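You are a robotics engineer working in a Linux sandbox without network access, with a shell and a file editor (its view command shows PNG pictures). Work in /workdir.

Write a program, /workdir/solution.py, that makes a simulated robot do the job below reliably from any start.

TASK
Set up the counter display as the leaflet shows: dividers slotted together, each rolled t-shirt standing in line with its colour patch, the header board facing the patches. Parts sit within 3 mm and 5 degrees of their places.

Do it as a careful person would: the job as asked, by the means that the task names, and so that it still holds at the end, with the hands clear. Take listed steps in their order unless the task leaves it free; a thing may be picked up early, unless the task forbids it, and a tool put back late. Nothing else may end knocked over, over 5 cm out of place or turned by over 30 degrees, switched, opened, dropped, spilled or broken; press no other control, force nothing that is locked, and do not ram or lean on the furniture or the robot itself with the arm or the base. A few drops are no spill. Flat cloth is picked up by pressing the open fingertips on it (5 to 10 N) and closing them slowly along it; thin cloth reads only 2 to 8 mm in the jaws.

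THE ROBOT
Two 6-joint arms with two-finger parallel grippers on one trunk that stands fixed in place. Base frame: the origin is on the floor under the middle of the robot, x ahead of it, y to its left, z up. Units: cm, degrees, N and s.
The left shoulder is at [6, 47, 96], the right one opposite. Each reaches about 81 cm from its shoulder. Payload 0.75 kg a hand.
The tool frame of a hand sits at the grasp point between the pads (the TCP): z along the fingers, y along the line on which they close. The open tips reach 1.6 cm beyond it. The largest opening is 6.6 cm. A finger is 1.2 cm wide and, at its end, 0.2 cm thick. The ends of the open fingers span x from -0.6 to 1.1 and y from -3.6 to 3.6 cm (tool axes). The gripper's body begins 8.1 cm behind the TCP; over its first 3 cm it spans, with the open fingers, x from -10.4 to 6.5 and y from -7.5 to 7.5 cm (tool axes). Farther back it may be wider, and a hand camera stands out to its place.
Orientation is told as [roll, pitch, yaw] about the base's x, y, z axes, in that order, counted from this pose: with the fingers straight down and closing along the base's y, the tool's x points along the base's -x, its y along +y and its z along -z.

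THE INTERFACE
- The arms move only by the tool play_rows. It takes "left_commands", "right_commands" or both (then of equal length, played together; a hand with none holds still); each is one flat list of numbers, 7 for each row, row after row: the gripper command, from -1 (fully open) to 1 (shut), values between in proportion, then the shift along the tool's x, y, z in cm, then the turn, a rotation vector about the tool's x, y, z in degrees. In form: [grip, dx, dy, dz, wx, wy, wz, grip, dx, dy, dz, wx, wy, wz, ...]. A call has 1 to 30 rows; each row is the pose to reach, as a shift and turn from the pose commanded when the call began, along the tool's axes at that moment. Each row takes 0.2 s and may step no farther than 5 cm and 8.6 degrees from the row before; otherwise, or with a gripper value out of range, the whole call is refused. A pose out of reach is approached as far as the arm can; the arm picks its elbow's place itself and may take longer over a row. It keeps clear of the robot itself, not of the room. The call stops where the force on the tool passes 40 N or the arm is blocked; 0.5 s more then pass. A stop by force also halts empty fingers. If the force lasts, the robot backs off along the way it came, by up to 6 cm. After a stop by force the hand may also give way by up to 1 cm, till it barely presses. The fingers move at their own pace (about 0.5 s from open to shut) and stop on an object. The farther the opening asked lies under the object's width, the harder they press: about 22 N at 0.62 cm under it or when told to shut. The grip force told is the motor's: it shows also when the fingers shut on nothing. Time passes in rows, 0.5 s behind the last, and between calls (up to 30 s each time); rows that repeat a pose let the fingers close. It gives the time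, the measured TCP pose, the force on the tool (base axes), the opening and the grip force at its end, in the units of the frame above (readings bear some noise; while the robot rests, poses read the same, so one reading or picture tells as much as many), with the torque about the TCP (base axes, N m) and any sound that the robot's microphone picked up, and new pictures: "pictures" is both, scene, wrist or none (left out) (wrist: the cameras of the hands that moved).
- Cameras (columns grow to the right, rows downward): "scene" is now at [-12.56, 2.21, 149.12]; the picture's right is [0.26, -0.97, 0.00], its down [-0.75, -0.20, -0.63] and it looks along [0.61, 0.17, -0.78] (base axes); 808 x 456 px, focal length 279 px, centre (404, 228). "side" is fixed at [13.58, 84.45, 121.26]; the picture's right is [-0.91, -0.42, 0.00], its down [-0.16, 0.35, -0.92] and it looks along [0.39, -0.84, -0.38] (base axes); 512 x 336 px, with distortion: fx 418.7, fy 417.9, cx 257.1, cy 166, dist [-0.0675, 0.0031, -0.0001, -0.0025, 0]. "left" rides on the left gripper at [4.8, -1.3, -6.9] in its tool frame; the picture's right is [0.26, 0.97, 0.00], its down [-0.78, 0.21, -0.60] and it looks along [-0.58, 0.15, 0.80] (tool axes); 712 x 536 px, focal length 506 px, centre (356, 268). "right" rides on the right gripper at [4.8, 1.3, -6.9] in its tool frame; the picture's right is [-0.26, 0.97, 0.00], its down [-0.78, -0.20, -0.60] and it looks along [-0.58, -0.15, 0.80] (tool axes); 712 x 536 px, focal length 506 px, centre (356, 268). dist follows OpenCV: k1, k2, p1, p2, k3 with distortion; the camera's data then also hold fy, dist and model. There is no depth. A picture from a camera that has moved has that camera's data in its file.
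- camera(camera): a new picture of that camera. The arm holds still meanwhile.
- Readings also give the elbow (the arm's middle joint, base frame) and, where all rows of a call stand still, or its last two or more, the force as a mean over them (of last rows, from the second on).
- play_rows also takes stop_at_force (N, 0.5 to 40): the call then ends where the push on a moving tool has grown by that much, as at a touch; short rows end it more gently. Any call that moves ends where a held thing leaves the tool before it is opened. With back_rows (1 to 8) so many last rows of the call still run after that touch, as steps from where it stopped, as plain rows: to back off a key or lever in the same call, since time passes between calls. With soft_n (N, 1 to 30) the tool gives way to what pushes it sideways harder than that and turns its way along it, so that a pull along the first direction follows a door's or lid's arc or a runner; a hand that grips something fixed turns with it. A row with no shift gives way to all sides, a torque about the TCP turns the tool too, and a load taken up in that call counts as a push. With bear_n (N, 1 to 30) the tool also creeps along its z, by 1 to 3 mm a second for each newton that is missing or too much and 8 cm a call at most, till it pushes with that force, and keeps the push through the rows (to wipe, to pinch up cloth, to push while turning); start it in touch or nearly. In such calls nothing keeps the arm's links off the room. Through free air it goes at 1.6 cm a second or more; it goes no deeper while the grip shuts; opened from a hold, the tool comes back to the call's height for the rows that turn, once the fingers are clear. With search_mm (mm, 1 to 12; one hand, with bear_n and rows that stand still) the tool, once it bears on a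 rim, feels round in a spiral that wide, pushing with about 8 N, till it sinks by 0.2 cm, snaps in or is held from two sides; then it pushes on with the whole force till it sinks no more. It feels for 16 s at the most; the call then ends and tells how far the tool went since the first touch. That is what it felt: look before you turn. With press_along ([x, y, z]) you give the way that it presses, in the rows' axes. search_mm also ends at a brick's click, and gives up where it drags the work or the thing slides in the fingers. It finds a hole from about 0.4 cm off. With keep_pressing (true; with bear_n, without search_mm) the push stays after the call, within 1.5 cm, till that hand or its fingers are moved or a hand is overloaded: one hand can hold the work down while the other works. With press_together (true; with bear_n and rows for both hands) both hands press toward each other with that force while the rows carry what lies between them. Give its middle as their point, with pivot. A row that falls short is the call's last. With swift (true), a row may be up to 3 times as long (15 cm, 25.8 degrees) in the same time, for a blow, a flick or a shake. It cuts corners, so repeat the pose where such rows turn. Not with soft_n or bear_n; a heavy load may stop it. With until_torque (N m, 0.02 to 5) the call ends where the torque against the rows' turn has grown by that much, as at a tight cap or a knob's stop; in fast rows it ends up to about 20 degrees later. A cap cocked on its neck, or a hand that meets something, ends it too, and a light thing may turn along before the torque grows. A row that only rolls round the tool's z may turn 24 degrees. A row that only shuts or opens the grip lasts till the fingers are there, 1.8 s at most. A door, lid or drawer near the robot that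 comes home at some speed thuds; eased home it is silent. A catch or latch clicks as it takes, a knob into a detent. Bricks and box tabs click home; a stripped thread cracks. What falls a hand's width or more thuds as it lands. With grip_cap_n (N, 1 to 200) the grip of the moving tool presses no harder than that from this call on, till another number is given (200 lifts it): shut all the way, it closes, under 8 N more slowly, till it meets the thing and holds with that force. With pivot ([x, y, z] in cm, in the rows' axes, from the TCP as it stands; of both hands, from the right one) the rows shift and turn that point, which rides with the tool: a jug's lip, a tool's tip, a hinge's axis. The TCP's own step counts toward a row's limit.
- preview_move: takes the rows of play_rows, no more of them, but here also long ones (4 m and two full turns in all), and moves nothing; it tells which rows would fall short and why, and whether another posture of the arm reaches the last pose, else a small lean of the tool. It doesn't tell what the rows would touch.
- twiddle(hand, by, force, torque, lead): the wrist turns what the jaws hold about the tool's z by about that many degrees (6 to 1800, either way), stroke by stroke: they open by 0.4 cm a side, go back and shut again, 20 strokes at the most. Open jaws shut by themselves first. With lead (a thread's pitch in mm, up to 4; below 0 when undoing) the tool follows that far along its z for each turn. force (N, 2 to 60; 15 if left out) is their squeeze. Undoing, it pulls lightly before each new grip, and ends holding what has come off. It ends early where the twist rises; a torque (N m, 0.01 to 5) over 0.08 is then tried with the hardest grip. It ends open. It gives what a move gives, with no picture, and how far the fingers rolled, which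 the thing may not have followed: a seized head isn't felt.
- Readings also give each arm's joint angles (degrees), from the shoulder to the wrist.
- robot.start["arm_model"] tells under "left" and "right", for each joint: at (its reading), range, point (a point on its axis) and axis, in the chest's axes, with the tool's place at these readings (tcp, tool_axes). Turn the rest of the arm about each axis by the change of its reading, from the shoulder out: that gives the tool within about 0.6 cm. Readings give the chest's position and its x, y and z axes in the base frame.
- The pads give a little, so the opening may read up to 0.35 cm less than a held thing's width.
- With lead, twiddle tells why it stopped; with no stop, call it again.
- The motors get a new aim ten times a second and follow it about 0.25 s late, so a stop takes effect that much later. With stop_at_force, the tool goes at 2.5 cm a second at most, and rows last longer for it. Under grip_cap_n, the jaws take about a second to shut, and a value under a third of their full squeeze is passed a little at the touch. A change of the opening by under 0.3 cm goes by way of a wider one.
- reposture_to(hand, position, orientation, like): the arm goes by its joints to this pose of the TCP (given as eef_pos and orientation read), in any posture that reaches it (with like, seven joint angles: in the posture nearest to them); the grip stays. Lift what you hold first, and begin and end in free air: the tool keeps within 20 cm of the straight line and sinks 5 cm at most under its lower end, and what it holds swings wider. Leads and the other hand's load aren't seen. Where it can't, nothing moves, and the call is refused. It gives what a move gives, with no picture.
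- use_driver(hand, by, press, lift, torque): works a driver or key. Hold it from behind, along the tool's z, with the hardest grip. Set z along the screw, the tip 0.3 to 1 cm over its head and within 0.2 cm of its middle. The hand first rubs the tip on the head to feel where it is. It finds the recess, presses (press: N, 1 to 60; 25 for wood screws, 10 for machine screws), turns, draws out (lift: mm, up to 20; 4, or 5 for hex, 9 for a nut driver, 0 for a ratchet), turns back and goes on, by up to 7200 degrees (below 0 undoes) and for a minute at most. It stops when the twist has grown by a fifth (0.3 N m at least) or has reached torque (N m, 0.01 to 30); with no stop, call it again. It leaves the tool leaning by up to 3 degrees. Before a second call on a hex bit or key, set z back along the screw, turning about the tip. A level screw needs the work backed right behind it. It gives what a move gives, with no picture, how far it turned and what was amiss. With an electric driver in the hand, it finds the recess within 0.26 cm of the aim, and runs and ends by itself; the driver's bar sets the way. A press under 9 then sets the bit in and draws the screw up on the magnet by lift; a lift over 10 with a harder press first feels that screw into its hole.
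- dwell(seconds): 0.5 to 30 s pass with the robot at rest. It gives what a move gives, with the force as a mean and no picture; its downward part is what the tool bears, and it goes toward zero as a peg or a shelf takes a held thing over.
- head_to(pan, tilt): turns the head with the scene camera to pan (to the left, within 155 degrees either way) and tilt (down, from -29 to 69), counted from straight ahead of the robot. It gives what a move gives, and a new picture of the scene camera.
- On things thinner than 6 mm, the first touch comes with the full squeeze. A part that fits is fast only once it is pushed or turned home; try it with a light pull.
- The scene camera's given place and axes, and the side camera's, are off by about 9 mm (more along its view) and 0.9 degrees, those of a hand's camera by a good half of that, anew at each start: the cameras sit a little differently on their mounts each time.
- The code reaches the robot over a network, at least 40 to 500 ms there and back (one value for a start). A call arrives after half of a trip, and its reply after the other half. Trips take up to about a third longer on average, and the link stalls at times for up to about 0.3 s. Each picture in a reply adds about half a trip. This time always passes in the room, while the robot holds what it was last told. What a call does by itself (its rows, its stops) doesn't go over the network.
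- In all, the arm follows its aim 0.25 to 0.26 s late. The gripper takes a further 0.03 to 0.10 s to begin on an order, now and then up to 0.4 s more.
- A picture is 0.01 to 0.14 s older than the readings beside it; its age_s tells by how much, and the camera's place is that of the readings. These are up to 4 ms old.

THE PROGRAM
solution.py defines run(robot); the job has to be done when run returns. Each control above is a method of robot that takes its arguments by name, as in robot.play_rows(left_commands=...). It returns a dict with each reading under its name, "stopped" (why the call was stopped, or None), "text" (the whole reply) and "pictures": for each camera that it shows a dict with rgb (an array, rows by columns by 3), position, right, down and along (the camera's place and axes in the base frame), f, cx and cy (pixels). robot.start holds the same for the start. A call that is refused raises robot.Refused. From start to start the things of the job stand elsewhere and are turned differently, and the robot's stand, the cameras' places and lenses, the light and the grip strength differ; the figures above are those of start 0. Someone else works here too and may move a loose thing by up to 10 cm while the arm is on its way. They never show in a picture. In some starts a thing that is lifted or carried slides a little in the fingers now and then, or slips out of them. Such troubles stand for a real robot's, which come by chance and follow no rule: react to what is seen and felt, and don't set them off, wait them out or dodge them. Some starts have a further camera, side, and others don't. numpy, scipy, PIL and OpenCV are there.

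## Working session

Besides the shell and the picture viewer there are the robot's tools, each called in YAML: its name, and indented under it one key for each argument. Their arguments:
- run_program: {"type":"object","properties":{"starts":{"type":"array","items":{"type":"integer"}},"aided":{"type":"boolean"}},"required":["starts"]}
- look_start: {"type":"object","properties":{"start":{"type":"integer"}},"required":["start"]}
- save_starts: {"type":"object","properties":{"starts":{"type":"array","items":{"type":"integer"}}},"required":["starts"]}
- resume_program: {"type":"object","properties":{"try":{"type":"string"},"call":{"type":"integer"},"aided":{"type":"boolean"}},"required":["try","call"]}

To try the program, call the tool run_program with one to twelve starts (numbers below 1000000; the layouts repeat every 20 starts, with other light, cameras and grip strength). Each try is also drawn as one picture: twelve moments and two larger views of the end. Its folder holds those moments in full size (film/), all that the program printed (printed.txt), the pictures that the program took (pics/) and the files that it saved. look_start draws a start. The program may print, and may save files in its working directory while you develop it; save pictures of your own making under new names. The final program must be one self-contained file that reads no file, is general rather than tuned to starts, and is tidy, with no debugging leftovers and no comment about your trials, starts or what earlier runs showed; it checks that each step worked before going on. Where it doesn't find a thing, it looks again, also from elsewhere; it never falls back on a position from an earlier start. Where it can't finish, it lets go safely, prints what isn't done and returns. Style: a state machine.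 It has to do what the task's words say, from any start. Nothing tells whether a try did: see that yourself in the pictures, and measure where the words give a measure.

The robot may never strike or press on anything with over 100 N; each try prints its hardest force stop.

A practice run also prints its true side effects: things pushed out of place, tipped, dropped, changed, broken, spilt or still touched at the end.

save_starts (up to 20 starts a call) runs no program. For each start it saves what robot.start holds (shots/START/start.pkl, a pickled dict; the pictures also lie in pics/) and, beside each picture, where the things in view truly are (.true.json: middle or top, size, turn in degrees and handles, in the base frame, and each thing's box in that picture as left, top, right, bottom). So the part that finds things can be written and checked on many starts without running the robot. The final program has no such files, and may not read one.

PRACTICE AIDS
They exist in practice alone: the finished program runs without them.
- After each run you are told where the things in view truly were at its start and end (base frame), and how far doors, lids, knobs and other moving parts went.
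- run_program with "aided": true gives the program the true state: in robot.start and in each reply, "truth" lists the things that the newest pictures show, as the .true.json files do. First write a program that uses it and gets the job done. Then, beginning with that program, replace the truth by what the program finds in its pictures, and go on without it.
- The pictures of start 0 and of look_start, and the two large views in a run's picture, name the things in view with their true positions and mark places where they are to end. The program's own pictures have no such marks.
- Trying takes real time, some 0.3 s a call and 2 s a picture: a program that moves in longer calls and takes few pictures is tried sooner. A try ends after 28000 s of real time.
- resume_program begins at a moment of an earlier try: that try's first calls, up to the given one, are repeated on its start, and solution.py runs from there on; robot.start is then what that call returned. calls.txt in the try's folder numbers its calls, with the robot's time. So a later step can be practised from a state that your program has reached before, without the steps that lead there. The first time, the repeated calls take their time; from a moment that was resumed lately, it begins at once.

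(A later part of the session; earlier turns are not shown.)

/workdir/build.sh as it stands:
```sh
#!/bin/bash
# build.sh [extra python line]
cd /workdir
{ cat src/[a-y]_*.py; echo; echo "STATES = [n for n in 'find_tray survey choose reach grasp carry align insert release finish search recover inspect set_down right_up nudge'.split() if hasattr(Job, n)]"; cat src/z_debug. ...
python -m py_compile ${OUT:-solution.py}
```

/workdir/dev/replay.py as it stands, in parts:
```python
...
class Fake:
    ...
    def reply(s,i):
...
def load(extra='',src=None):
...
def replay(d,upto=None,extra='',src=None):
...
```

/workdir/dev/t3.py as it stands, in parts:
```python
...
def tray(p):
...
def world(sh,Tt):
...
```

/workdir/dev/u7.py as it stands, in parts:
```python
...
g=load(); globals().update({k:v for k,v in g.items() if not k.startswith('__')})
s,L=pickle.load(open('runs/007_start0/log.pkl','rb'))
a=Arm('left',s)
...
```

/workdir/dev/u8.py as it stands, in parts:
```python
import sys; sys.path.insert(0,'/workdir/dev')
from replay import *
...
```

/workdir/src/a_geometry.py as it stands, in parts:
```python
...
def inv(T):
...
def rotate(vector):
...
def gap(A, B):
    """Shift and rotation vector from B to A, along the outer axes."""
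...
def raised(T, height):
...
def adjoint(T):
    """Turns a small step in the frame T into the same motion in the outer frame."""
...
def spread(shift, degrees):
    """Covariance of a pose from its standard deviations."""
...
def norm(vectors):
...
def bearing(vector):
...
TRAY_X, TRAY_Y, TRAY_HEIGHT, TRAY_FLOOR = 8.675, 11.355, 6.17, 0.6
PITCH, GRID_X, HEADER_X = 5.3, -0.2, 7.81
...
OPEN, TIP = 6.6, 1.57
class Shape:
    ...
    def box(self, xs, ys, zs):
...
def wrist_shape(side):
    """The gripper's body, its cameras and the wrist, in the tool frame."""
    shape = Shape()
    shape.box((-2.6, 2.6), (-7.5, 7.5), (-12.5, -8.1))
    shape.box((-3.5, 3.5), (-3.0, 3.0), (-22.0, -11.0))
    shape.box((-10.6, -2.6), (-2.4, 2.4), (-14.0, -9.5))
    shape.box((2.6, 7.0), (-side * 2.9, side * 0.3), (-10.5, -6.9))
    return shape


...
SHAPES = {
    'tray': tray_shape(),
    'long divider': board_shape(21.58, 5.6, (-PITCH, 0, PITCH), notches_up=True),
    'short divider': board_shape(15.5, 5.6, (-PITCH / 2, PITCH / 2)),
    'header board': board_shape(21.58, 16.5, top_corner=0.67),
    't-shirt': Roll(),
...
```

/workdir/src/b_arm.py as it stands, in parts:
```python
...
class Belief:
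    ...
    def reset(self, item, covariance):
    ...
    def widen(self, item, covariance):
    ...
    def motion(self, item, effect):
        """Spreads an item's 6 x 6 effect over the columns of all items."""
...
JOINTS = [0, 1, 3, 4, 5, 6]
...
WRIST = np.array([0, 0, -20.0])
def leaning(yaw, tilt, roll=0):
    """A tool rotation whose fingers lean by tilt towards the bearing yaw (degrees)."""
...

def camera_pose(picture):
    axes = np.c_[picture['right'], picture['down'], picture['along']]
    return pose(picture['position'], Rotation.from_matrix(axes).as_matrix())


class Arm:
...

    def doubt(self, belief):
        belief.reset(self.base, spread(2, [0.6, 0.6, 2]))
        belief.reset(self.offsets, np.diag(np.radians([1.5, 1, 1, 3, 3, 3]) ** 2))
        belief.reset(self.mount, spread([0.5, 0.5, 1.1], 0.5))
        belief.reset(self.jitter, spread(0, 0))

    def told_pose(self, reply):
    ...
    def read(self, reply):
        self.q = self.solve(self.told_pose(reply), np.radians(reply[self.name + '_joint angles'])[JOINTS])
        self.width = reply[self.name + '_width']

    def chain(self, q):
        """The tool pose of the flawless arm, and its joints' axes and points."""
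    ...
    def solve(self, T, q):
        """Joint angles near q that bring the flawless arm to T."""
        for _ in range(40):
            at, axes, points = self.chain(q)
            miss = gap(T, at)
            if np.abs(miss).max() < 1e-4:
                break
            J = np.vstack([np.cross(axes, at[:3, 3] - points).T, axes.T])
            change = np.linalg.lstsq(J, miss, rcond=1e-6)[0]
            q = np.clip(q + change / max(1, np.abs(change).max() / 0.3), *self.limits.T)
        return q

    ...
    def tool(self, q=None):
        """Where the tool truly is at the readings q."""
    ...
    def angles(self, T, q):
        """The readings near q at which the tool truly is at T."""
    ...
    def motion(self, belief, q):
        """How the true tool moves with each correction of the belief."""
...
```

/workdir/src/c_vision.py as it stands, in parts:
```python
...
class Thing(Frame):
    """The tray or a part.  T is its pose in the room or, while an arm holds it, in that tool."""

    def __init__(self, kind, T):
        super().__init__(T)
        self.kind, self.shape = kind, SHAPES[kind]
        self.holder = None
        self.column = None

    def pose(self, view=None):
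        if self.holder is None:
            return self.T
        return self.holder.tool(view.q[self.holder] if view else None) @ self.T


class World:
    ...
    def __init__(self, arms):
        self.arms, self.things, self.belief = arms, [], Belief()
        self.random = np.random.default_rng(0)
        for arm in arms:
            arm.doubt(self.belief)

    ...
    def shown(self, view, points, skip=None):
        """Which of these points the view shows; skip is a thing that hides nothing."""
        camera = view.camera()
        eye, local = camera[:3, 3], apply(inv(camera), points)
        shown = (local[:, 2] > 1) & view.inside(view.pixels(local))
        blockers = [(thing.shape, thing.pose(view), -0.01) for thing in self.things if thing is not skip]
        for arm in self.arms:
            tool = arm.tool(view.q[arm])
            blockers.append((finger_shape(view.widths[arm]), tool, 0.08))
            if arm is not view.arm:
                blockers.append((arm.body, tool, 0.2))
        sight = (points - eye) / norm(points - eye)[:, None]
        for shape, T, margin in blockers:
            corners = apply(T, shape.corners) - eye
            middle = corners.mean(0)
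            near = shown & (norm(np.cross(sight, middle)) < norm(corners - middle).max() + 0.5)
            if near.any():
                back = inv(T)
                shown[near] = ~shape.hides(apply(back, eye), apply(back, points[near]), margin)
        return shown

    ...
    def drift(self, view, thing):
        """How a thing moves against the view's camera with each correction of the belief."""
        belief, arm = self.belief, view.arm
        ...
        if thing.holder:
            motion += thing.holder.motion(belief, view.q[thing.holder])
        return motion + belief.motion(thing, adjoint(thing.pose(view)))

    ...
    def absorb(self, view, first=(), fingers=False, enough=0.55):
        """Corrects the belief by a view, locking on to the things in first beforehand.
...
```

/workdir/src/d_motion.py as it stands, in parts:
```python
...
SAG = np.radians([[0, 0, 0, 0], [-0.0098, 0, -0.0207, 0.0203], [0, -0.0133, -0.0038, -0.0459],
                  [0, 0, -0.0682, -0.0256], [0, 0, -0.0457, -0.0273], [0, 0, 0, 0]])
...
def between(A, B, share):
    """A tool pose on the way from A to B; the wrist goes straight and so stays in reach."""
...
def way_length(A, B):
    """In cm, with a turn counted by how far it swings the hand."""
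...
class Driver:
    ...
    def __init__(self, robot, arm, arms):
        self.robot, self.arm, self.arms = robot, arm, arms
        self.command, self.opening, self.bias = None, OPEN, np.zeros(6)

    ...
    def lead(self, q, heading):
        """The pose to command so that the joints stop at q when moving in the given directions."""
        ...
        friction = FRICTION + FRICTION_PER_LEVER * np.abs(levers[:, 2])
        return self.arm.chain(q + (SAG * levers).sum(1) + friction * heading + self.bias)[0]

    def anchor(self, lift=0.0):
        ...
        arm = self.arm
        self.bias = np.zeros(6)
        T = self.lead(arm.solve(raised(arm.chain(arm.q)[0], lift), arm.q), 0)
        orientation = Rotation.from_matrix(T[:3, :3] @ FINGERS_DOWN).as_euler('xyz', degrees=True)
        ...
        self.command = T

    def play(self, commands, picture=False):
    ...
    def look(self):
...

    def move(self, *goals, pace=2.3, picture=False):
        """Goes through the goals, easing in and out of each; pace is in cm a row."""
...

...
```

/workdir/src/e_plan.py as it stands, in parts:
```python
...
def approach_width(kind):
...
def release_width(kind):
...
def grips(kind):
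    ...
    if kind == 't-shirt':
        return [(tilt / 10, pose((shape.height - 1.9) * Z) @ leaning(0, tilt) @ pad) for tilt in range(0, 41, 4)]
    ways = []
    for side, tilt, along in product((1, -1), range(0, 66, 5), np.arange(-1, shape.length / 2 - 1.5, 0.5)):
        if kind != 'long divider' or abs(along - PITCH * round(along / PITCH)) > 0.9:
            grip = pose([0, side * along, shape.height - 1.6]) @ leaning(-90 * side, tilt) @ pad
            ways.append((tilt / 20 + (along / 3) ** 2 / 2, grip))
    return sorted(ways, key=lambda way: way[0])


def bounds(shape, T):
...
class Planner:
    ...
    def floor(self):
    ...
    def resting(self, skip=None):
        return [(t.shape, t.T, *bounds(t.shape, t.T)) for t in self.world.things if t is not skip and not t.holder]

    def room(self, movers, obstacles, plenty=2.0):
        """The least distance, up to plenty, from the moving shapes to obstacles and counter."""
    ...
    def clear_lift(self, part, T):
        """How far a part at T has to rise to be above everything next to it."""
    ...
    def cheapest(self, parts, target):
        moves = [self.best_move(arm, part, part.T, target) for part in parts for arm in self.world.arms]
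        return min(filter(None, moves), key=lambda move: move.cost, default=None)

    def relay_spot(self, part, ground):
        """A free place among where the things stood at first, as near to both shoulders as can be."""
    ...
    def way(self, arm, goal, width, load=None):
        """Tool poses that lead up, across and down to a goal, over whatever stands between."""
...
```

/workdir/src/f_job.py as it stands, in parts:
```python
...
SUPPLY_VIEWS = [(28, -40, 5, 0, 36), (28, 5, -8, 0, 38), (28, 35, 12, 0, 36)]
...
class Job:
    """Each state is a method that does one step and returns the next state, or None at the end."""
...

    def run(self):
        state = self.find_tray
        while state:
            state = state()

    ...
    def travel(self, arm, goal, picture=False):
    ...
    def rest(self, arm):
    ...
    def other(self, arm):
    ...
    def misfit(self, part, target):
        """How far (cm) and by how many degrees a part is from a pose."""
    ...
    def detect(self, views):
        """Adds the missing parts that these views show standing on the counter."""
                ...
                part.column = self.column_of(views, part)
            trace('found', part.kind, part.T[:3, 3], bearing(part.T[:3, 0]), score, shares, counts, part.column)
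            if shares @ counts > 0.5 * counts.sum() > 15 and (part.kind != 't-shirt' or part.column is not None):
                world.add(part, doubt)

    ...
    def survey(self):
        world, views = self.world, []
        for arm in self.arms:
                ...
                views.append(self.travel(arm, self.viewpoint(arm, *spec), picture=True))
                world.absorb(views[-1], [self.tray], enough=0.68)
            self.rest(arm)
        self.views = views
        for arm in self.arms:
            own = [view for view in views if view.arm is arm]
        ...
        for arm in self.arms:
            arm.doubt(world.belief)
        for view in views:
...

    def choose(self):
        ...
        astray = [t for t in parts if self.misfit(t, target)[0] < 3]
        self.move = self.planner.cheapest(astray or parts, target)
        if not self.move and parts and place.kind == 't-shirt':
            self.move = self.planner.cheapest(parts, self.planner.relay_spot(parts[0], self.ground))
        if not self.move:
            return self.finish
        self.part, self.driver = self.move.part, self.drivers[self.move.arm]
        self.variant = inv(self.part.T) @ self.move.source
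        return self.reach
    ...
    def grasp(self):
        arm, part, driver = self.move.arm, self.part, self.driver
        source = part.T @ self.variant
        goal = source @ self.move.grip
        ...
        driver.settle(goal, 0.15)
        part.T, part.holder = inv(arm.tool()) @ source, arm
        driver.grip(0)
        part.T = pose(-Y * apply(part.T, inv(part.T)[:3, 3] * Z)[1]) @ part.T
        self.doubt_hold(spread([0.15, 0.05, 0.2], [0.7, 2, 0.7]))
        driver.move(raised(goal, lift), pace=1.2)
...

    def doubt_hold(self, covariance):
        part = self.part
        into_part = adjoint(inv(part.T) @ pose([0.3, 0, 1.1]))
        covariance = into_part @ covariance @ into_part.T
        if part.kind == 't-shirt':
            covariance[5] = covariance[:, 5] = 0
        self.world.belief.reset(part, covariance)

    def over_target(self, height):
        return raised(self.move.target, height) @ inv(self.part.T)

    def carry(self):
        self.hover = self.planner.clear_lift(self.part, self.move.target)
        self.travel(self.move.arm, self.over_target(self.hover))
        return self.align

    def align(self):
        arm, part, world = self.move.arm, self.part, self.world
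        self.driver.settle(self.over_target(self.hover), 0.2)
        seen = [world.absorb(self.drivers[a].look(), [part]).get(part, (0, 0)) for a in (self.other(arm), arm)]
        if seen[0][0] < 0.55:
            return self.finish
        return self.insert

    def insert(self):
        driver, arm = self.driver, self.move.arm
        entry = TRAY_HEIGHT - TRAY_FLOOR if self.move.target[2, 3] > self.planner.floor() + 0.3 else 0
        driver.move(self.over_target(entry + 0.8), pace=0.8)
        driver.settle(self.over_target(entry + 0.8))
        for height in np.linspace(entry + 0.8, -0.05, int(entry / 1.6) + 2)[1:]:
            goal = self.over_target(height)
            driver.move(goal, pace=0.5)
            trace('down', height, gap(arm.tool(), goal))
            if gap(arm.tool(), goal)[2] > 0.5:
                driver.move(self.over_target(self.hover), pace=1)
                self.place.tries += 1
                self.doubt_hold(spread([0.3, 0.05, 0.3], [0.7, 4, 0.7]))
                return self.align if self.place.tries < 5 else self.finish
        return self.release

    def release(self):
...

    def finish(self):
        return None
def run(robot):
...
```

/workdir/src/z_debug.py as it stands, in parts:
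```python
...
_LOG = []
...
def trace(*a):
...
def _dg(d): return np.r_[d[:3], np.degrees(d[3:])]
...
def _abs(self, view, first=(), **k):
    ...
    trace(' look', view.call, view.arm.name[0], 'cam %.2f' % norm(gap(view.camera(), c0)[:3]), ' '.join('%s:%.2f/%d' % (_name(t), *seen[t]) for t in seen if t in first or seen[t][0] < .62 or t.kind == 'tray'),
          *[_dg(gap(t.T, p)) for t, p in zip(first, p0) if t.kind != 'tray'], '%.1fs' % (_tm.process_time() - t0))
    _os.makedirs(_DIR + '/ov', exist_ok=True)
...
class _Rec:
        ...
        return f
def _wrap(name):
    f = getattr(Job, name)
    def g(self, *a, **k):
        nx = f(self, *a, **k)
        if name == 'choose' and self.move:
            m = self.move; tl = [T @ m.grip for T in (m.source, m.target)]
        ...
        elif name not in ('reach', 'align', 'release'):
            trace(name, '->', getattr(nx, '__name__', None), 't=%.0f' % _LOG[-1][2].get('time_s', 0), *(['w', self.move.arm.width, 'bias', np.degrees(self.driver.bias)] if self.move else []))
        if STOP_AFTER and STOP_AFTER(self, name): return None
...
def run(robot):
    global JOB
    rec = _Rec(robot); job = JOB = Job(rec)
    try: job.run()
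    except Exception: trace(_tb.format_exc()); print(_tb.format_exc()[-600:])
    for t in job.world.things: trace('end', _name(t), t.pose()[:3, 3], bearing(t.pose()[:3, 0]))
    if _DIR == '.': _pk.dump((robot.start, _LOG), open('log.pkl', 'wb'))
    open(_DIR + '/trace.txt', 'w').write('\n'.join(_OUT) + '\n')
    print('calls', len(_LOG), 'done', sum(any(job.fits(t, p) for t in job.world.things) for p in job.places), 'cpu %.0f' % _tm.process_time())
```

View /workdir/tmp/m.png

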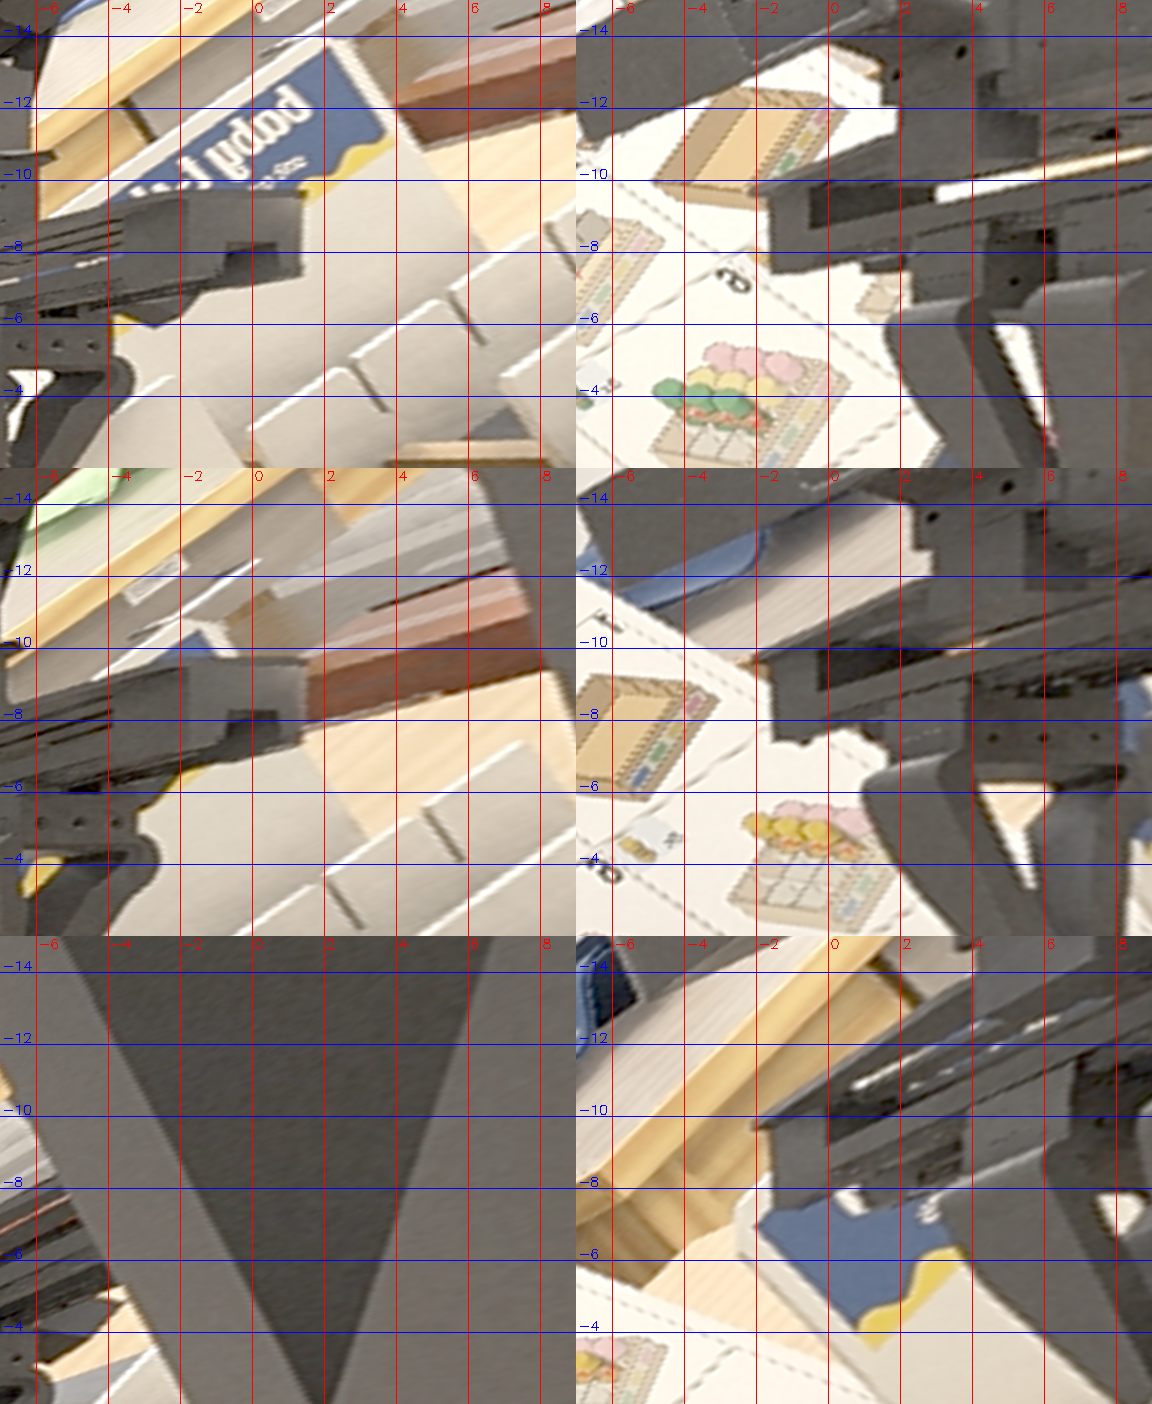

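```bash
cd /workdir && git init -q 2>/dev/null; cat > .gitignore <<'E'
runs
shots
tmp
pics
start0
__pycache__
E
git add -A >/dev/null 2>&1; git commit -qm first >/dev/null 2>&1 || (git config user.email a@b; git config user.name a; git commit -qm first); python - <<'E'
def sub(f,a,b,n=1):
    s=open(f).read(); assert s.count(a)>=1,(f,a); open(f,'w').write(s.replace(a,b) if n==0 else s.replace(a,b,n))
A,B,C,D,E,F=['src/'+n for n in 'a_geometry.py b_arm.py c_vision.py d_motion.py e_plan.py f_job.py'.split()]
sub(A,"""    shape.box((-2.6, 2.6), (-7.5, 7.5), (-12.5, -8.1))
    shape.box((-3.5, 3.5), (-3.0, 3.0), (-22.0, -11.0))""","""    shape.box((-1.8, 1.6), (-7.5, 7.5), (-9.9, -7.3))
    shape.box((-3.2, 3.2), (-3.0, 3.0), (-22.0, -9.9))""")
sub(A,"(-10.5, -6.9))","(-10.5, -6.3))")
sub(B,"""        self.q = self.solve(self.told_pose(reply), np.radians(reply[self.name + '_joint angles'])[JOINTS])
""","""        \"\"\"Takes the joint angles that agree best with both the rounded angles and the told pose.\"\"\"
        q = np.radians(reply[self.name + '_joint angles'])[JOINTS]
        at, axes, points = self.chain(q)
        weights = np.repeat([0.04, 1.0], 3)
        J = weights[:, None] * jacobian(at, axes, points)
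        self.q = q + np.linalg.solve(J.T @ J + np.eye(6), J.T @ (weights * gap(self.told_pose(reply), at)))
""")
sub(B,"""            J = np.vstack([np.cross(axes, at[:3, 3] - points).T, axes.T])
            change = np.linalg.lstsq(J, miss, rcond=1e-6)[0]""","""            change = np.linalg.lstsq(jacobian(at, axes, points), miss, rcond=1e-6)[0]""")
sub(B,"def camera_pose(","""def jacobian(tool, axes, points):
    return np.vstack([np.cross(axes, tool[:3, 3] - points).T, axes.T])


def camera_pose(""")
sub(B,"spread(2, [0.6, 0.6, 2])","spread(shift, [0.6, 0.6, 2])")
sub(B,"def doubt(self, belief):","def doubt(self, belief, shift):")
sub(C,"arm.doubt(self.belief)","arm.doubt(self.belief, 1.0)")
sub(F,"arm.doubt(world.belief)","arm.doubt(world.belief, 2.0)")
# things in the tray
sub(C,'''    """The tray or a part.  T is its pose in the room or, while an arm holds it, in that tool."""''','''    """The tray or a part.  T is its pose in the tool that holds it, in the tray it is in, or in the room."""''')
sub(C,"""        self.holder = None
        self.column = None

    def pose(self, view=None):
        if self.holder is None:
            return self.T
        return self.holder.tool(view.q[self.holder] if view else None) @ self.T
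""","""        self.holder = self.tray = self.column = None

    def pose(self, view=None):
        if self.holder:
            return self.holder.tool(view.q[self.holder] if view else None) @ self.T
        return self.tray.T @ self.T if self.tray else self.T

    def put(self, T, holder=None, tray=None):
        self.holder, self.tray = holder, tray
        self.T = np.eye(4)
        self.T = inv(self.pose()) @ T
""")
sub(C,"""        return motion + belief.motion(thing,""","""        if thing.tray:
            motion += belief.motion(thing.tray, adjoint(thing.tray.T))
        return motion + belief.motion(thing,""")
sub(E,"""        return [(t.shape, t.T, *bounds(t.shape, t.T)) for t in self.world.things if t is not skip and not t.holder]""",
"""        things = [t for t in self.world.things if t is not skip and not t.holder]
        return [(t.shape, t.pose(), *bounds(t.shape, t.pose())) for t in things]""")
sub(E,"part, part.T, target) for","part, part.pose(), target) for")
sub(E,"""    for side, tilt, along in product((1, -1), range(0, 66, 5), np.arange(-1, shape.length / 2 - 1.5, 0.5)):
        if kind != 'long divider' or abs(along - PITCH * round(along / PITCH)) > 0.9:
            grip = pose([0, side * along, shape.height - 1.6]) @ leaning(-90 * side, tilt) @ pad
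            ways.append((tilt / 20 + (along / 3) ** 2 / 2, grip))""","""    alongs = np.arange(-1, shape.length / 2 - 1.5, 0.5)
    for side, tilt, along, depth in product((1, -1), range(0, 66, 5), alongs, (1.6, 1.1)):
        if kind != 'long divider' or abs(along - PITCH * round(along / PITCH)) > 0.9:
            grip = pose([0, side * along, shape.height - depth]) @ leaning(-90 * side, tilt) @ pad
            ways.append((tilt / 20 + (along / 3) ** 2 / 2 + 2 * (1.6 - depth), grip))""")
sub(E,"        return [(tilt / 10, pose","        return [((tilt / 20) ** 2, pose")
# driver
s=open(D).read()
i=s.index("    def move(self")
s=s[:i]+'''    def move(self, *goals, pace=2.3, sway=0.0, picture=False):
        """Goes through the goals, easing in and out of each.

        pace is in cm a row; sway is how far the fingers swing from side to side on the way."""
        arm, commands = self.arm, []
        at, q, self.heading = arm.tool(), arm.q, np.zeros(6)
        for goal in goals:
            stages = int(way_length(at, goal) / pace / 23) + 1
            for end in [between(at, goal, (i + 1) / stages) for i in range(stages)]:
                leg, count = [], int(way_length(at, end) / pace) + 3
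                for t in np.arange(1, count + 1) / count:
                    T = between(at, end, t if sway else t * t * (3 - 2 * t))
                    phase = 2 * np.pi * t * round(count / 6)
                    swing = rotate(sway / norm(WRIST) * np.array([np.sin(phase), 0.4 * np.sin(2 * phase), 0]))
                    ahead = arm.angles(T @ pose(WRIST, swing) @ pose(-WRIST), q)
                    self.heading, q = np.clip(self.heading + (ahead - q) / np.radians(0.04), -1, 1), ahead
                    leg.append(self.lead(q, self.heading))
                if len(commands) + len(leg) > 26:
                    self.play(commands)
                    commands = []
                commands, at = commands + leg, end
        return self.play(commands + commands[-1:] * 3 + [self.lead(q, np.zeros(6))], picture)

    def settle(self, goal, tolerance=0.1):
        """After a move through free air: learns from what is left of the way, and takes it out."""
        arm = self.arm
        for attempt in range(4):
            left = arm.angles(goal, arm.q) - arm.q
            self.bias += 0.7 * left * np.clip([self.heading, -self.heading], 0, 1)
            self.bias = np.clip(self.bias, -0.015, 0.015)
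            miss = gap(goal, arm.tool())
            trace('  settle', _dg(miss), np.degrees(left), self.heading)
            if max(norm(miss[:2]), abs(miss[2]) / 2, 12 * norm(miss[3:])) < tolerance or attempt == 3:
                return
            self.move(goal)
'''
s=s.replace("self.command, self.opening, self.bias = None, OPEN, np.zeros(6)","self.command, self.opening = None, OPEN\n        self.heading, self.bias = np.zeros(6), np.zeros((2, 6))")
s=s.replace("""        return self.arm.chain(q + (SAG * levers).sum(1) + friction * heading + self.bias)[0]""","""        bias = (self.bias * [1 + heading, 1 - heading]).mean(0)
        return self.arm.chain(q + (SAG * levers).sum(1) + friction * heading + bias)[0]""")
s=s.replace("""        self.bias = np.zeros(6)
        T = self.lead(arm.solve(raised(arm.chain(arm.q)[0], lift), arm.q), 0)""","""        T = self.lead(arm.solve(raised(arm.chain(arm.q)[0], lift), arm.q), np.zeros(6))""")
open(D,'w').write(s)

sub(F,"""        for arm in self.arms:
            self.detect([view for view in views if view.arm is arm][-4:])
""","""        self.detect(supply)
""")
sub(F,"world, views = self.world, []","world, views, supply = self.world, [], []")
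sub(F,"""                world.absorb(views[-1], [self.tray], enough=0.68)
            self.rest(arm)
        self.views = views
""","""                world.absorb(views[-1], [self.tray], enough=0.68)
            supply += views[-len(SUPPLY_VIEWS):]
            self.rest(arm)
""")
sub(F,"shares @ counts > 0.5 * counts.sum() > 15","shares @ counts > 0.65 * counts.sum() > 40")
sub(F,"""            trace('found', part.kind, part.T[:3, 3], bearing(part.T[:3, 0]), score, shares, counts, part.column)""","""            trace('found', part.kind, part.T[:3, 3], bearing(part.T[:3, 0]), score, shares @ counts / counts.sum(), counts.sum(), part.column)""")
sub(F,"self.variant = inv(self.part.T) @ self.move.source","self.variant = inv(self.part.pose()) @ self.move.source\n        self.in_tray = self.move.target[2, 3] > self.planner.floor() + 0.3\n        self.aim = inv(self.tray.T) @ self.move.target if self.in_tray else self.move.target")
sub(F,"source = part.T @ self.variant","source = part.pose() @ self.variant")
sub(F,"part.T, part.holder = inv(arm.tool()) @ source, arm","part.put(source, holder=arm)")
s=open(F).read()
i=s.index("    def doubt_hold"); j=s.index("    def finish")
s=s[:i]+'''    def doubt_hold(self, covariance):
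        part = self.part
        into_part = adjoint(inv(part.T) @ pose([0.3, 0, 1.1]))
        covariance = into_part @ covariance @ into_part.T
        if part.kind == 't-shirt':
            covariance[5] = covariance[:, 5] = 0
        self.world.belief.widen(part, covariance)

    def target(self):
        return self.tray.T @ self.aim if self.in_tray else self.aim

    def over_target(self, height):
        return raised(self.target(), height) @ inv(self.part.T)

    def watch(self, *arms):
        """Looks at the held part and the tray, either of which may have shifted a little."""
        self.doubt_hold(spread([0.2, 0.02, 0.2], [0.3, 2, 0.3]))
        self.world.belief.widen(self.tray, spread([0.08, 0.08, 0], [0, 0, 0.25]))
        return [self.world.absorb(self.drivers[arm].look(), [self.tray, self.part]) for arm in arms][0]

    def carry(self):
        self.hover = self.planner.clear_lift(self.part, self.target())
        self.travel(self.move.arm, self.over_target(self.hover))
        return self.align

    def align(self):
        arm = self.move.arm
        if self.watch(self.other(arm), arm).get(self.part, (0, 0))[0] < 0.55:
            return self.finish
        return self.insert

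    def insert(self):
        driver, arm, part = self.driver, self.move.arm, self.part
        entry = TRAY_HEIGHT - TRAY_FLOOR if self.in_tray else 0
        driver.move(self.over_target(entry + 0.6), pace=0.8)
        driver.settle(self.over_target(entry + 0.6))
        if part.kind == 't-shirt':
            stages = [(entry - 1.2, 0.4, 0), (-0.05, 0.6, 0)] if self.in_tray else [(-0.05, 0.3, 0)]
        else:
            stages = [(entry - 0.9, 0.075, 0.17), (entry - 2.4, 0.15, 0.12), (1.5, 0.18, 0.12), (-0.05, 0.18, 0.12)]
        for height, pace, sway in stages:
            driver.move(self.over_target(height), pace=pace, sway=sway)
            e = gap(arm.tool(), self.over_target(height))
            seen = self.watch(self.other(arm))
            miss = gap(part.pose(), raised(self.target(), height))
            trace('down', height, 'tool', _dg(e), 'part', _dg(miss), 'tray', self.tray.T[:3, 3], bearing(self.tray.T[:3, 0]))
            lag = miss[2] + norm(miss[3:5]) * part.shape.length / 2
            if lag > 0.7:
                self.place.tries += 1
                if self.place.tries > 4:
                    return self.finish
                driver.move(raised(arm.tool(), self.hover - height), pace=0.4, sway=0.12)
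                return self.align
        return self.release

    def release(self):
        arm, part, driver = self.move.arm, self.part, self.driver
        part.put(part.pose(), tray=self.tray if self.in_tray else None)
        self.world.belief.reset(part, spread(0.15, [1, 1, 0 if part.kind == 't-shirt' else 1]))
        driver.grip(release_width(part.kind))
        driver.move(arm.tool() @ pose(-3.5 * Z), pace=0.8)
        driver.opening = approach_width(part.kind)
        view = driver.move(arm.tool() @ pose(-5.5 * Z), picture=True)
        self.world.belief.widen(self.tray, spread([0.08, 0.08, 0], [0, 0, 0.25]))
        seen = [self.world.absorb(v, [self.tray, part]).get(part, (0, 0)) for v in (self.drivers[self.other(arm)].look(), view)]
        trace('placed', part.kind, seen, self.misfit(part, self.target()), _dg(gap(part.pose(), self.target())))
        return self.choose

'''+s[j:]
s=s.replace("""        self.doubt_hold(spread([0.15, 0.05, 0.2], [0.7, 2, 0.7]))""","""        self.world.belief.reset(part, spread([0.05, 0.05, 0.05], [0.6, 0.6, 0 if part.kind == 't-shirt' else 0.6]))""")
s=s.replace("""        self.move = self.planner.cheapest(astray or parts, target)
        if not self.move and parts and place.kind == 't-shirt':
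            self.move = self.planner.cheapest(parts, self.planner.relay_spot(parts[0], self.ground))
""","""        self.move = self.planner.cheapest(astray or parts, target)
        if not self.move and parts and place.kind == 't-shirt':
            self.move = self.planner.cheapest(parts, self.planner.relay_spot(parts[0], self.ground))
""")
open(F,'w').write(s)

Z='src/z_debug.py'
sub(Z,"*(['w', self.move.arm.width, 'bias', np.degrees(self.driver.bias)] if self.move else []))","*(['w', self.move.arm.width] if self.move else []))")
sub(Z,"""        nx = f(self, *a, **k)
""","""        if name in SAVE_AT and _DIR == '.':
            _os.makedirs('st', exist_ok=True); _save(self, name, 'st/%03d.pkl' % len(_LOG))
        nx = f(self, *a, **k)
""")
sub(Z,"def _wrap(name):","""SAVE_AT = ('choose', 'align', 'search')
RESUME = None
def _save(job, state, path):
    class P(_pk.Pickler):
        def persistent_id(s, o):
            if isinstance(o, _Rec): return ('robot',)
            if isinstance(o, View): return ('none',)
            if isinstance(o, type) and globals().get(o.__name__) is o and o is not Rotation: return ('class', o.__name__)
            for k, v in SHAPES.items():
                if o is v: return ('shape', k)
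    with open(path, 'wb') as f: P(f).dump((job, state))
def _load(path, rec):
    class U(_pk.Unpickler):
        def persistent_load(s, p): return rec if p[0] == 'robot' else None if p[0] == 'none' else globals()[p[1]] if p[0] == 'class' else SHAPES[p[1]]
    return U(open(path, 'rb')).load()
def _wrap(name):""")
sub(Z,"""    rec = _Rec(robot); job = JOB = Job(rec)
    try: job.run()
""","""    rec = _Rec(robot)
    if RESUME:
        job, state = _load(RESUME, rec); JOB = job; _LOG.extend([('old', {}, {'pictures': {}})] * int(RESUME.split('/')[-1][:-4]))
        for k, v in vars(Job(rec) if set(robot.start.get('pictures', ())) >= {'left', 'right'} and 'arm_model' in robot.start else job).items(): vars(job).setdefault(k, v)
    else: job = JOB = Job(rec); state = None
    try: job.run(getattr(job, state)) if state else job.run()
""")
sub(Z,"for t, p in zip(first, p0) if t.kind != 'tray']","for t, p in zip(first, p0) if t.kind != 'tray' or norm(gap(t.T, p)) > 0.05]")
sub(F,"""    def run(self):
        state = self.find_tray
""","""    def run(self, state=None):
        state = state or self.find_tray
""")
E
./build.sh; cat > dev/u9.py <<'E'
import sys; sys.path.insert(0,'/workdir/dev')
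from replay import *
g,f=replay('runs/007_start0',31); print('\n'.join(g['_OUT']))
j=g['JOB']; g['_save'](j,'choose','tmp/t.pkl'); print(g['_load']('tmp/t.pkl',None))
E
time python dev/u9.py
```

```text
diverged at 30 play_rows ['left_commands', 'pictures'] play_rows ['right_commands', 'pictures']
  3 find_tray -> survey t=3
  6  look 6 l cam 0.21 tr:0.84/905 [0.07 -0.17 0.41 0.00 0.00 0.26] 0.3s
  7  look 7 l cam 0.39 tr:0.86/504 [-0.11 0.18 0.05 0.00 0.00 0.23] 0.2s
  8  look 8 l cam 0.47 tr:0.92/749 [0.26 0.09 0.13 0.00 0.00 -0.10] 0.2s
  9  look 9 l cam 0.16 tr:0.82/633 [-0.09 -0.00 -0.16 -0.00 0.00 -0.08] 0.3s
 11  look 11 l cam 0.03 tr:0.83/718 [-0.00 -0.04 0.05 0.00 -0.00 -0.01] 0.3s
 12  look 12 l cam 0.07 tr:0.78/844 [0.04 0.05 0.02 0.00 -0.00 0.11] 0.3s
 13  look 13 l cam 0.06 tr:0.80/304 [0.05 0.02 -0.06 0.00 -0.00 0.02] 0.3s
 14  look 14 l cam 0.02 tr:0.81/81 0.2s
 16  look 16 r cam 0.97 tr:0.96/919 [0.79 0.49 -0.04 0.00 -0.00 0.71] 0.3s
 17  look 17 r cam 0.56 tr:0.94/574 [0.12 0.02 -0.03 0.00 -0.00 0.19] 0.2s
 18  look 18 r cam 0.47 tr:0.95/761 [-0.26 -0.18 0.05 -0.00 0.00 -0.30] 0.3s
 19  look 19 r cam 0.07 tr:0.78/914 [0.08 -0.02 0.06 -0.00 0.00 0.07] 0.3s
 20  look 20 r cam 0.05 tr:0.92/652 [-0.02 0.05 -0.02 -0.00 0.00 -0.00] 0.3s
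 21  look 21 r cam 0.05 tr:0.87/448 0.3s
 22  look 22 r cam 0.01 tr:0.88/203 0.3s
 23  look 23 r cam 0.02 tr:0.95/114 0.2s
 24 found long divider [59.42 32.61 75.18] -0.76 274.74 0.87 833.00 None
 24 found short divider [54.26 32.63 75.16] 0.00 221.80 0.85 678.00 None
 24 found long divider [43.84 32.68 75.25] -0.53 218.58 0.87 640.00 None
 24 found header board [64.61 32.59 75.15] -0.49 211.42 0.86 710.00 None
 24 found short divider [48.99 32.69 75.23] -0.52 178.39 0.81 551.00 None
 24 found t-shirt [51.16 -21.69 75.26] -0.00 159.37 0.85 408.00 3
 24 found t-shirt [51.12 -29.47 75.28] 0.00 158.76 0.99 342.00 1
 24 found t-shirt [61.20 -21.75 75.25] 0.00 148.45 0.90 391.00 0
 24 found t-shirt [61.07 -29.57 75.30] -0.00 140.55 0.94 343.00 0
 24 found t-shirt [51.20 -13.90 75.28] -0.00 126.68 0.96 297.00 3
 24 found t-shirt [41.11 -29.42 75.27] -0.00 123.07 1.00 249.00 2
 24 found t-shirt [41.16 -21.58 75.27] 0.00 122.97 0.98 254.00 3
 24 found t-shirt [61.23 -13.93 75.23] -0.00 121.72 0.93 318.00 0
 24 found t-shirt [51.05 -37.24 75.29] 0.00 109.84 0.98 251.00 2
 24 found t-shirt [61.02 -37.36 75.24] 0.00 108.48 0.95 273.00 1
 24 found short divider [38.63 32.76 75.23] -0.61 104.94 0.85 413.00 None
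 24 found t-shirt [41.25 -13.83 75.27] -0.00 80.99 1.00 150.00 1
 24 found t-shirt [41.04 -37.19 75.24] 0.00 78.85 0.98 159.00 2
 24  look 6 l cam 0.02 tr:0.86/881 0.6s
 24  look 7 l cam 0.00 tr:0.86/501 0.5s
 24  look 8 l cam 0.00 tr:0.92/757 0.3s
 24  look 9 l cam 0.00 tr:0.82/636 0.6s
 24  look 11 l cam 0.01 tr:0.83/749 0.4s
 24  look 12 l cam 0.00 tr:0.78/799 0.5s
 24  look 13 l cam 0.01 tr:0.78/301 0.3s
 24  look 14 l cam 0.00 tr:0.79/84 0.3s
 24  look 16 r cam 0.00 tr:0.96/887 0.4s
 24  look 17 r cam 0.00 tr:0.93/574 0.4s
 24  look 18 r cam 0.00 tr:0.96/763 0.3s
 24  look 19 r cam 0.00 tr:0.83/852 0.5s
 24  look 20 r cam 0.00 tr:0.92/635 0.5s
 24  look 21 r cam 0.00 tr:0.88/433 sh:0.55/42 1.0s
 24  look 22 r cam 0.00 tr:0.89/202 0.4s
 24  look 23 r cam 0.00 tr:0.96/114 0.7s
 24 survey -> choose t=114
 24 == plan left lo [43.83 32.70 75.19] -> [53.81 3.63 75.82] cost 3.42 tilt 30 grip [-0.00 1.79 5.10] yaw [-90.49 -90.45] str [37.87 57.25]
 25  look 25 l cam 0.01 tr:0.80/331 lo:0.89/85 t-0:0.07/27 [0.01 0.01 0.00 -0.00 -0.03 -0.03] 1.6s
 26   settle [0.03 0.45 -0.03 5.16 -0.01 -0.02] [1.61 -1.28 -0.28 -6.30 -2.29 6.38] [1.00 1.00 0.88 1.00 -1.00 1.00]
 27   settle [0.06 0.41 -0.02 5.01 -0.12 -0.00] [1.62 -1.26 -0.26 -6.03 -2.33 6.14] [1.00 -1.00 -1.00 -1.00 -1.00 1.00]
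 28   settle [0.05 0.47 -2.57 5.24 -0.32 0.15] [1.62 2.24 0.30 -3.70 -5.41 2.37] [1.00 -1.00 -1.00 -1.00 -1.00 1.00]
 29   settle [-9.85 29.45 -7.61 4.88 -0.32 -0.13] [-28.84 -25.66 64.13 9.51 -15.76 -49.34] [1.00 1.00 1.00 -1.00 -1.00 1.00]
(<sol.Job object at 0x7fdbc17460d0>, 'choose')bash: git: command not found
bash: git: command not found
bash: git: command not found

real	0m40.403s
user	0m49.820s
sys	0m0.596s
```

```bash
cd /workdir && rm -f .gitignore; mkdir -p bak && cp -r src bak/v1 && ./build.sh
```

```text
(no output)
```

run_program:
  starts: [0,1,2,3]
  aided: true

```text
start 0: the program ran to its end; ended at 1254 s after 440 calls; force stops 0; side effects: none; picture: runs/008_start0/film.png
truly, at the start (base frame, cm): long divider middle [43.7, 33.0, 78.0], turned -90.0 degrees; long divider middle [59.3, 33.0, 78.0], turned -90.0 degrees; short divider middle [38.5, 33.0, 78.0], turned -90.0 degrees; short divider middle [48.9, 33.0, 78.0], turned -90.0 degrees; short divider middle [54.1, 33.0, 78.0], turned -90.0 degrees; header board middle [64.5, 33.0, 83.4], turned -90.0 degrees; rolled pink t-shirt middle [61.5, -29.1, 79.7], turned -115.0 degrees; rolled pink t-shirt middle [61.5, -13.5, 79.7], turned -90.0 degrees; rolled pink t-shirt middle [61.5, -21.3, 79.7], turned -65.0 degrees; rolled yellow t-shirt middle [61.5, -36.9, 79.7], turned -40.0 degrees; rolled yellow t-shirt middle [41.5, -13.5, 79.7], turned -140.0 degrees; rolled yellow t-shirt middle [51.5, -29.1, 79.7], turned -115.0 degrees; rolled green t-shirt middle [41.5, -36.9, 79.7], turned -90.0 degrees; rolled green t-shirt middle [41.5, -29.1, 79.7], turned -65.0 degrees; rolled green t-shirt middle [51.5, -36.9, 79.7], turned -40.0 degrees; rolled blue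 t-shirt middle [41.5, -21.3, 79.7], turned -140.0 degrees
truly, at the end (base frame, cm): long divider middle [53.9, 4.0, 78.6], turned -90.0 degrees; long divider middle [48.7, 4.0, 78.6], turned -90.0 degrees; short divider middle [51.3, 9.3, 78.6], turned 0.0 degrees; short divider middle [51.3, 4.0, 78.6], turned 0.0 degrees; short divider middle [51.3, -1.3, 78.6], turned 0.0 degrees; header board middle [59.3, 4.0, 84.0], turned -90.0 degrees; rolled pink t-shirt middle [56.7, 11.9, 80.3], turned -45.0 degrees; rolled pink t-shirt middle [46.1, 12.1, 80.3], turned -110.0 degrees; rolled pink t-shirt middle [51.3, 12.0, 80.3], turned -16.0 degrees; rolled yellow t-shirt middle [51.3, 6.8, 80.3], turned -30.0 degrees; rolled yellow t-shirt middle [56.7, 6.6, 80.3], turned -160.0 degrees; rolled yellow t-shirt middle [46.0, 6.8, 80.3], turned -79.0 degrees; rolled green t-shirt middle [56.7, 1.5, 80.3], turned -60.0 degrees; rolled green t-shirt middle [46.1, 1.5, 80.3], turned -45.0 degrees; rolled green t-shirt middle [51.3, 1.5, 80.3], turned -13.0 degrees; rolled blue t-shirt middle [56.7, -3.9, 80.3], turned -141.0 degrees
calls 440 done 18 cpu 173

start 1: the program ran to its end; ended at 403 s after 115 calls; force stops 0; side effects: none; picture: runs/008_start1/film.png
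truly, at the start (base frame, cm): long divider middle [43.7, 33.0, 78.0], turned -90.0 degrees; long divider middle [59.3, 33.0, 78.0], turned -90.0 degrees; short divider middle [38.5, 33.0, 78.0], turned -90.0 degrees; short divider middle [48.9, 33.0, 78.0], turned -90.0 degrees; short divider middle [54.1, 33.0, 78.0], turned -90.0 degrees; header board middle [64.5, 33.0, 83.4], turned -90.0 degrees; rolled pink t-shirt middle [61.5, -29.1, 79.7], turned -115.0 degrees; rolled pink t-shirt middle [61.5, -13.5, 79.7], turned -90.0 degrees; rolled pink t-shirt middle [61.5, -21.3, 79.7], turned -65.0 degrees; rolled yellow t-shirt middle [61.5, -36.9, 79.7], turned -40.0 degrees; rolled yellow t-shirt middle [41.5, -13.5, 79.7], turned -140.0 degrees; rolled yellow t-shirt middle [51.5, -29.1, 79.7], turned -115.0 degrees; rolled green t-shirt middle [41.5, -36.9, 79.7], turned -90.0 degrees; rolled green t-shirt middle [41.5, -29.1, 79.7], turned -65.0 degrees; rolled green t-shirt middle [51.5, -36.9, 79.7], turned -40.0 degrees; rolled blue t-shirt middle [41.5, -21.3, 79.7], turned -140.0 degrees
truly, at the end (base frame, cm): long divider middle [53.9, 4.0, 78.6], turned -90.0 degrees; long divider middle [48.6, 4.0, 78.6], turned -90.0 degrees; short divider middle [38.5, 33.0, 78.0], turned -90.0 degrees; short divider middle [51.3, 9.3, 78.6], turned 0.0 degrees; short divider middle [51.2, 4.0, 78.6], turned 0.0 degrees; header board middle [64.5, 33.0, 83.4], turned -90.0 degrees; rolled pink t-shirt middle [61.5, -29.1, 79.7], turned -115.0 degrees; rolled pink t-shirt middle [61.5, -13.5, 79.7], turned -90.0 degrees; rolled pink t-shirt middle [61.5, -21.3, 79.7], turned -65.0 degrees; rolled yellow t-shirt middle [61.5, -36.9, 79.7], turned -40.0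 degrees; rolled yellow t-shirt middle [41.5, -13.5, 79.7], turned -140.0 degrees; rolled yellow t-shirt middle [51.5, -29.1, 79.7], turned -115.0 degrees; rolled green t-shirt middle [41.5, -36.9, 79.7], turned -90.0 degrees; rolled green t-shirt middle [41.5, -29.1, 79.7], turned -65.0 degrees; rolled green t-shirt middle [51.5, -36.9, 79.7], turned -40.0 degrees; rolled blue t-shirt middle [41.5, -21.3, 79.7], turned -140.0 degrees
calls 115 done 4 cpu 80

start 2: the program ran to its end; ended at 433 s after 112 calls; force stops 0; side effects: none; picture: runs/008_start2/film.png
truly, at the start (base frame, cm): long divider middle [43.7, 33.0, 78.0], turned -90.0 degrees; long divider middle [59.3, 33.0, 78.0], turned -90.0 degrees; short divider middle [38.5, 33.0, 78.0], turned -90.0 degrees; short divider middle [48.9, 33.0, 78.0], turned -90.0 degrees; short divider middle [54.1, 33.0, 78.0], turned -90.0 degrees; header board middle [64.5, 33.0, 83.4], turned -90.0 degrees; rolled pink t-shirt middle [61.5, -29.1, 79.7], turned -115.0 degrees; rolled pink t-shirt middle [61.5, -13.5, 79.7], turned -90.0 degrees; rolled pink t-shirt middle [61.5, -21.3, 79.7], turned -65.0 degrees; rolled yellow t-shirt middle [61.5, -36.9, 79.7], turned -40.0 degrees; rolled yellow t-shirt middle [41.5, -13.5, 79.7], turned -140.0 degrees; rolled yellow t-shirt middle [51.5, -29.1, 79.7], turned -115.0 degrees; rolled green t-shirt middle [41.5, -36.9, 79.7], turned -90.0 degrees; rolled green t-shirt middle [41.5, -29.1, 79.7], turned -65.0 degrees; rolled green t-shirt middle [51.5, -36.9, 79.7], turned -40.0 degrees; rolled blue t-shirt middle [41.5, -21.3, 79.7], turned -140.0 degrees
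truly, at the end (base frame, cm): long divider middle [53.9, 3.9, 78.6], turned -90.0 degrees; long divider middle [48.6, 4.0, 78.6], turned -90.0 degrees; short divider middle [38.5, 33.0, 78.0], turned -90.0 degrees; short divider middle [51.2, 9.3, 78.6], turned 0.0 degrees; short divider middle [51.3, 3.9, 78.6], turned 0.0 degrees; header board middle [64.5, 33.0, 83.4], turned -90.0 degrees; rolled pink t-shirt middle [61.5, -29.1, 79.7], turned -115.0 degrees; rolled pink t-shirt middle [61.5, -13.5, 79.7], turned -90.0 degrees; rolled pink t-shirt middle [61.5, -21.3, 79.7], turned -65.0 degrees; rolled yellow t-shirt middle [61.5, -36.9, 79.7], turned -40.0 degrees; rolled yellow t-shirt middle [41.5, -13.5, 79.7], turned -140.0 degrees; rolled yellow t-shirt middle [51.5, -29.1, 79.7], turned -115.0 degrees; rolled green t-shirt middle [41.5, -36.9, 79.7], turned -90.0 degrees; rolled green t-shirt middle [41.5, -29.1, 79.7], turned -65.0 degrees; rolled green t-shirt middle [51.5, -36.9, 79.7], turned -40.0 degrees; rolled blue t-shirt middle [41.5, -21.3, 79.7], turned -140.0 degrees
solution.py:1151: RuntimeWarning: invalid value encountered in scalar divide
  trace('found', part.kind, part.T[:3, 3], bearing(part.T[:3, 0]), score, shares @ counts / counts.sum(), counts.sum(), part.column)
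calls 112 done 4 cpu 76

start 3: the program ran to its end; ended at 400 s after 111 calls; force stops 0; side effects: none; picture: runs/008_start3/film.png
truly, at the start (base frame, cm): long divider middle [43.7, 33.0, 78.0], turned -90.0 degrees; long divider middle [59.3, 33.0, 78.0], turned -90.0 degrees; short divider middle [38.5, 33.0, 78.0], turned -90.0 degrees; short divider middle [48.9, 33.0, 78.0], turned -90.0 degrees; short divider middle [54.1, 33.0, 78.0], turned -90.0 degrees; header board middle [64.5, 33.0, 83.4], turned -90.0 degrees; rolled pink t-shirt middle [61.5, -29.1, 79.7], turned -115.0 degrees; rolled pink t-shirt middle [61.5, -13.5, 79.7], turned -90.0 degrees; rolled pink t-shirt middle [61.5, -21.3, 79.7], turned -65.0 degrees; rolled yellow t-shirt middle [61.5, -36.9, 79.7], turned -40.0 degrees; rolled yellow t-shirt middle [41.5, -13.5, 79.7], turned -140.0 degrees; rolled yellow t-shirt middle [51.5, -29.1, 79.7], turned -115.0 degrees; rolled green t-shirt middle [41.5, -36.9, 79.7], turned -90.0 degrees; rolled green t-shirt middle [41.5, -29.1, 79.7], turned -65.0 degrees; rolled green t-shirt middle [51.5, -36.9, 79.7], turned -40.0 degrees; rolled blue t-shirt middle [41.5, -21.3, 79.7], turned -140.0 degrees
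truly, at the end (base frame, cm): long divider middle [53.9, 4.0, 78.6], turned -90.0 degrees; long divider middle [48.6, 4.0, 78.6], turned -90.0 degrees; short divider middle [38.5, 33.0, 78.0], turned -90.0 degrees; short divider middle [51.3, 9.3, 78.6], turned 0.0 degrees; short divider middle [51.3, 4.0, 78.6], turned 0.0 degrees; header board middle [64.5, 33.0, 83.4], turned -90.0 degrees; rolled pink t-shirt middle [61.5, -29.1, 79.7], turned -115.0 degrees; rolled pink t-shirt middle [61.5, -13.5, 79.7], turned -90.0 degrees; rolled pink t-shirt middle [61.5, -21.3, 79.7], turned -65.0 degrees; rolled yellow t-shirt middle [61.5, -36.9, 79.7], turned -40.0 degrees; rolled yellow t-shirt middle [41.5, -13.5, 79.7], turned -140.0 degrees; rolled yellow t-shirt middle [51.5, -29.1, 79.7], turned -115.0 degrees; rolled green t-shirt middle [41.5, -36.9, 79.7], turned -90.0 degrees; rolled green t-shirt middle [41.5, -29.1, 79.7], turned -65.0 degrees; rolled green t-shirt middle [51.5, -36.9, 79.7], turned -40.0 degrees; rolled blue t-shirt middle [41.5, -21.3, 79.7], turned -140.0 degrees
calls 111 done 4 cpu 75
```

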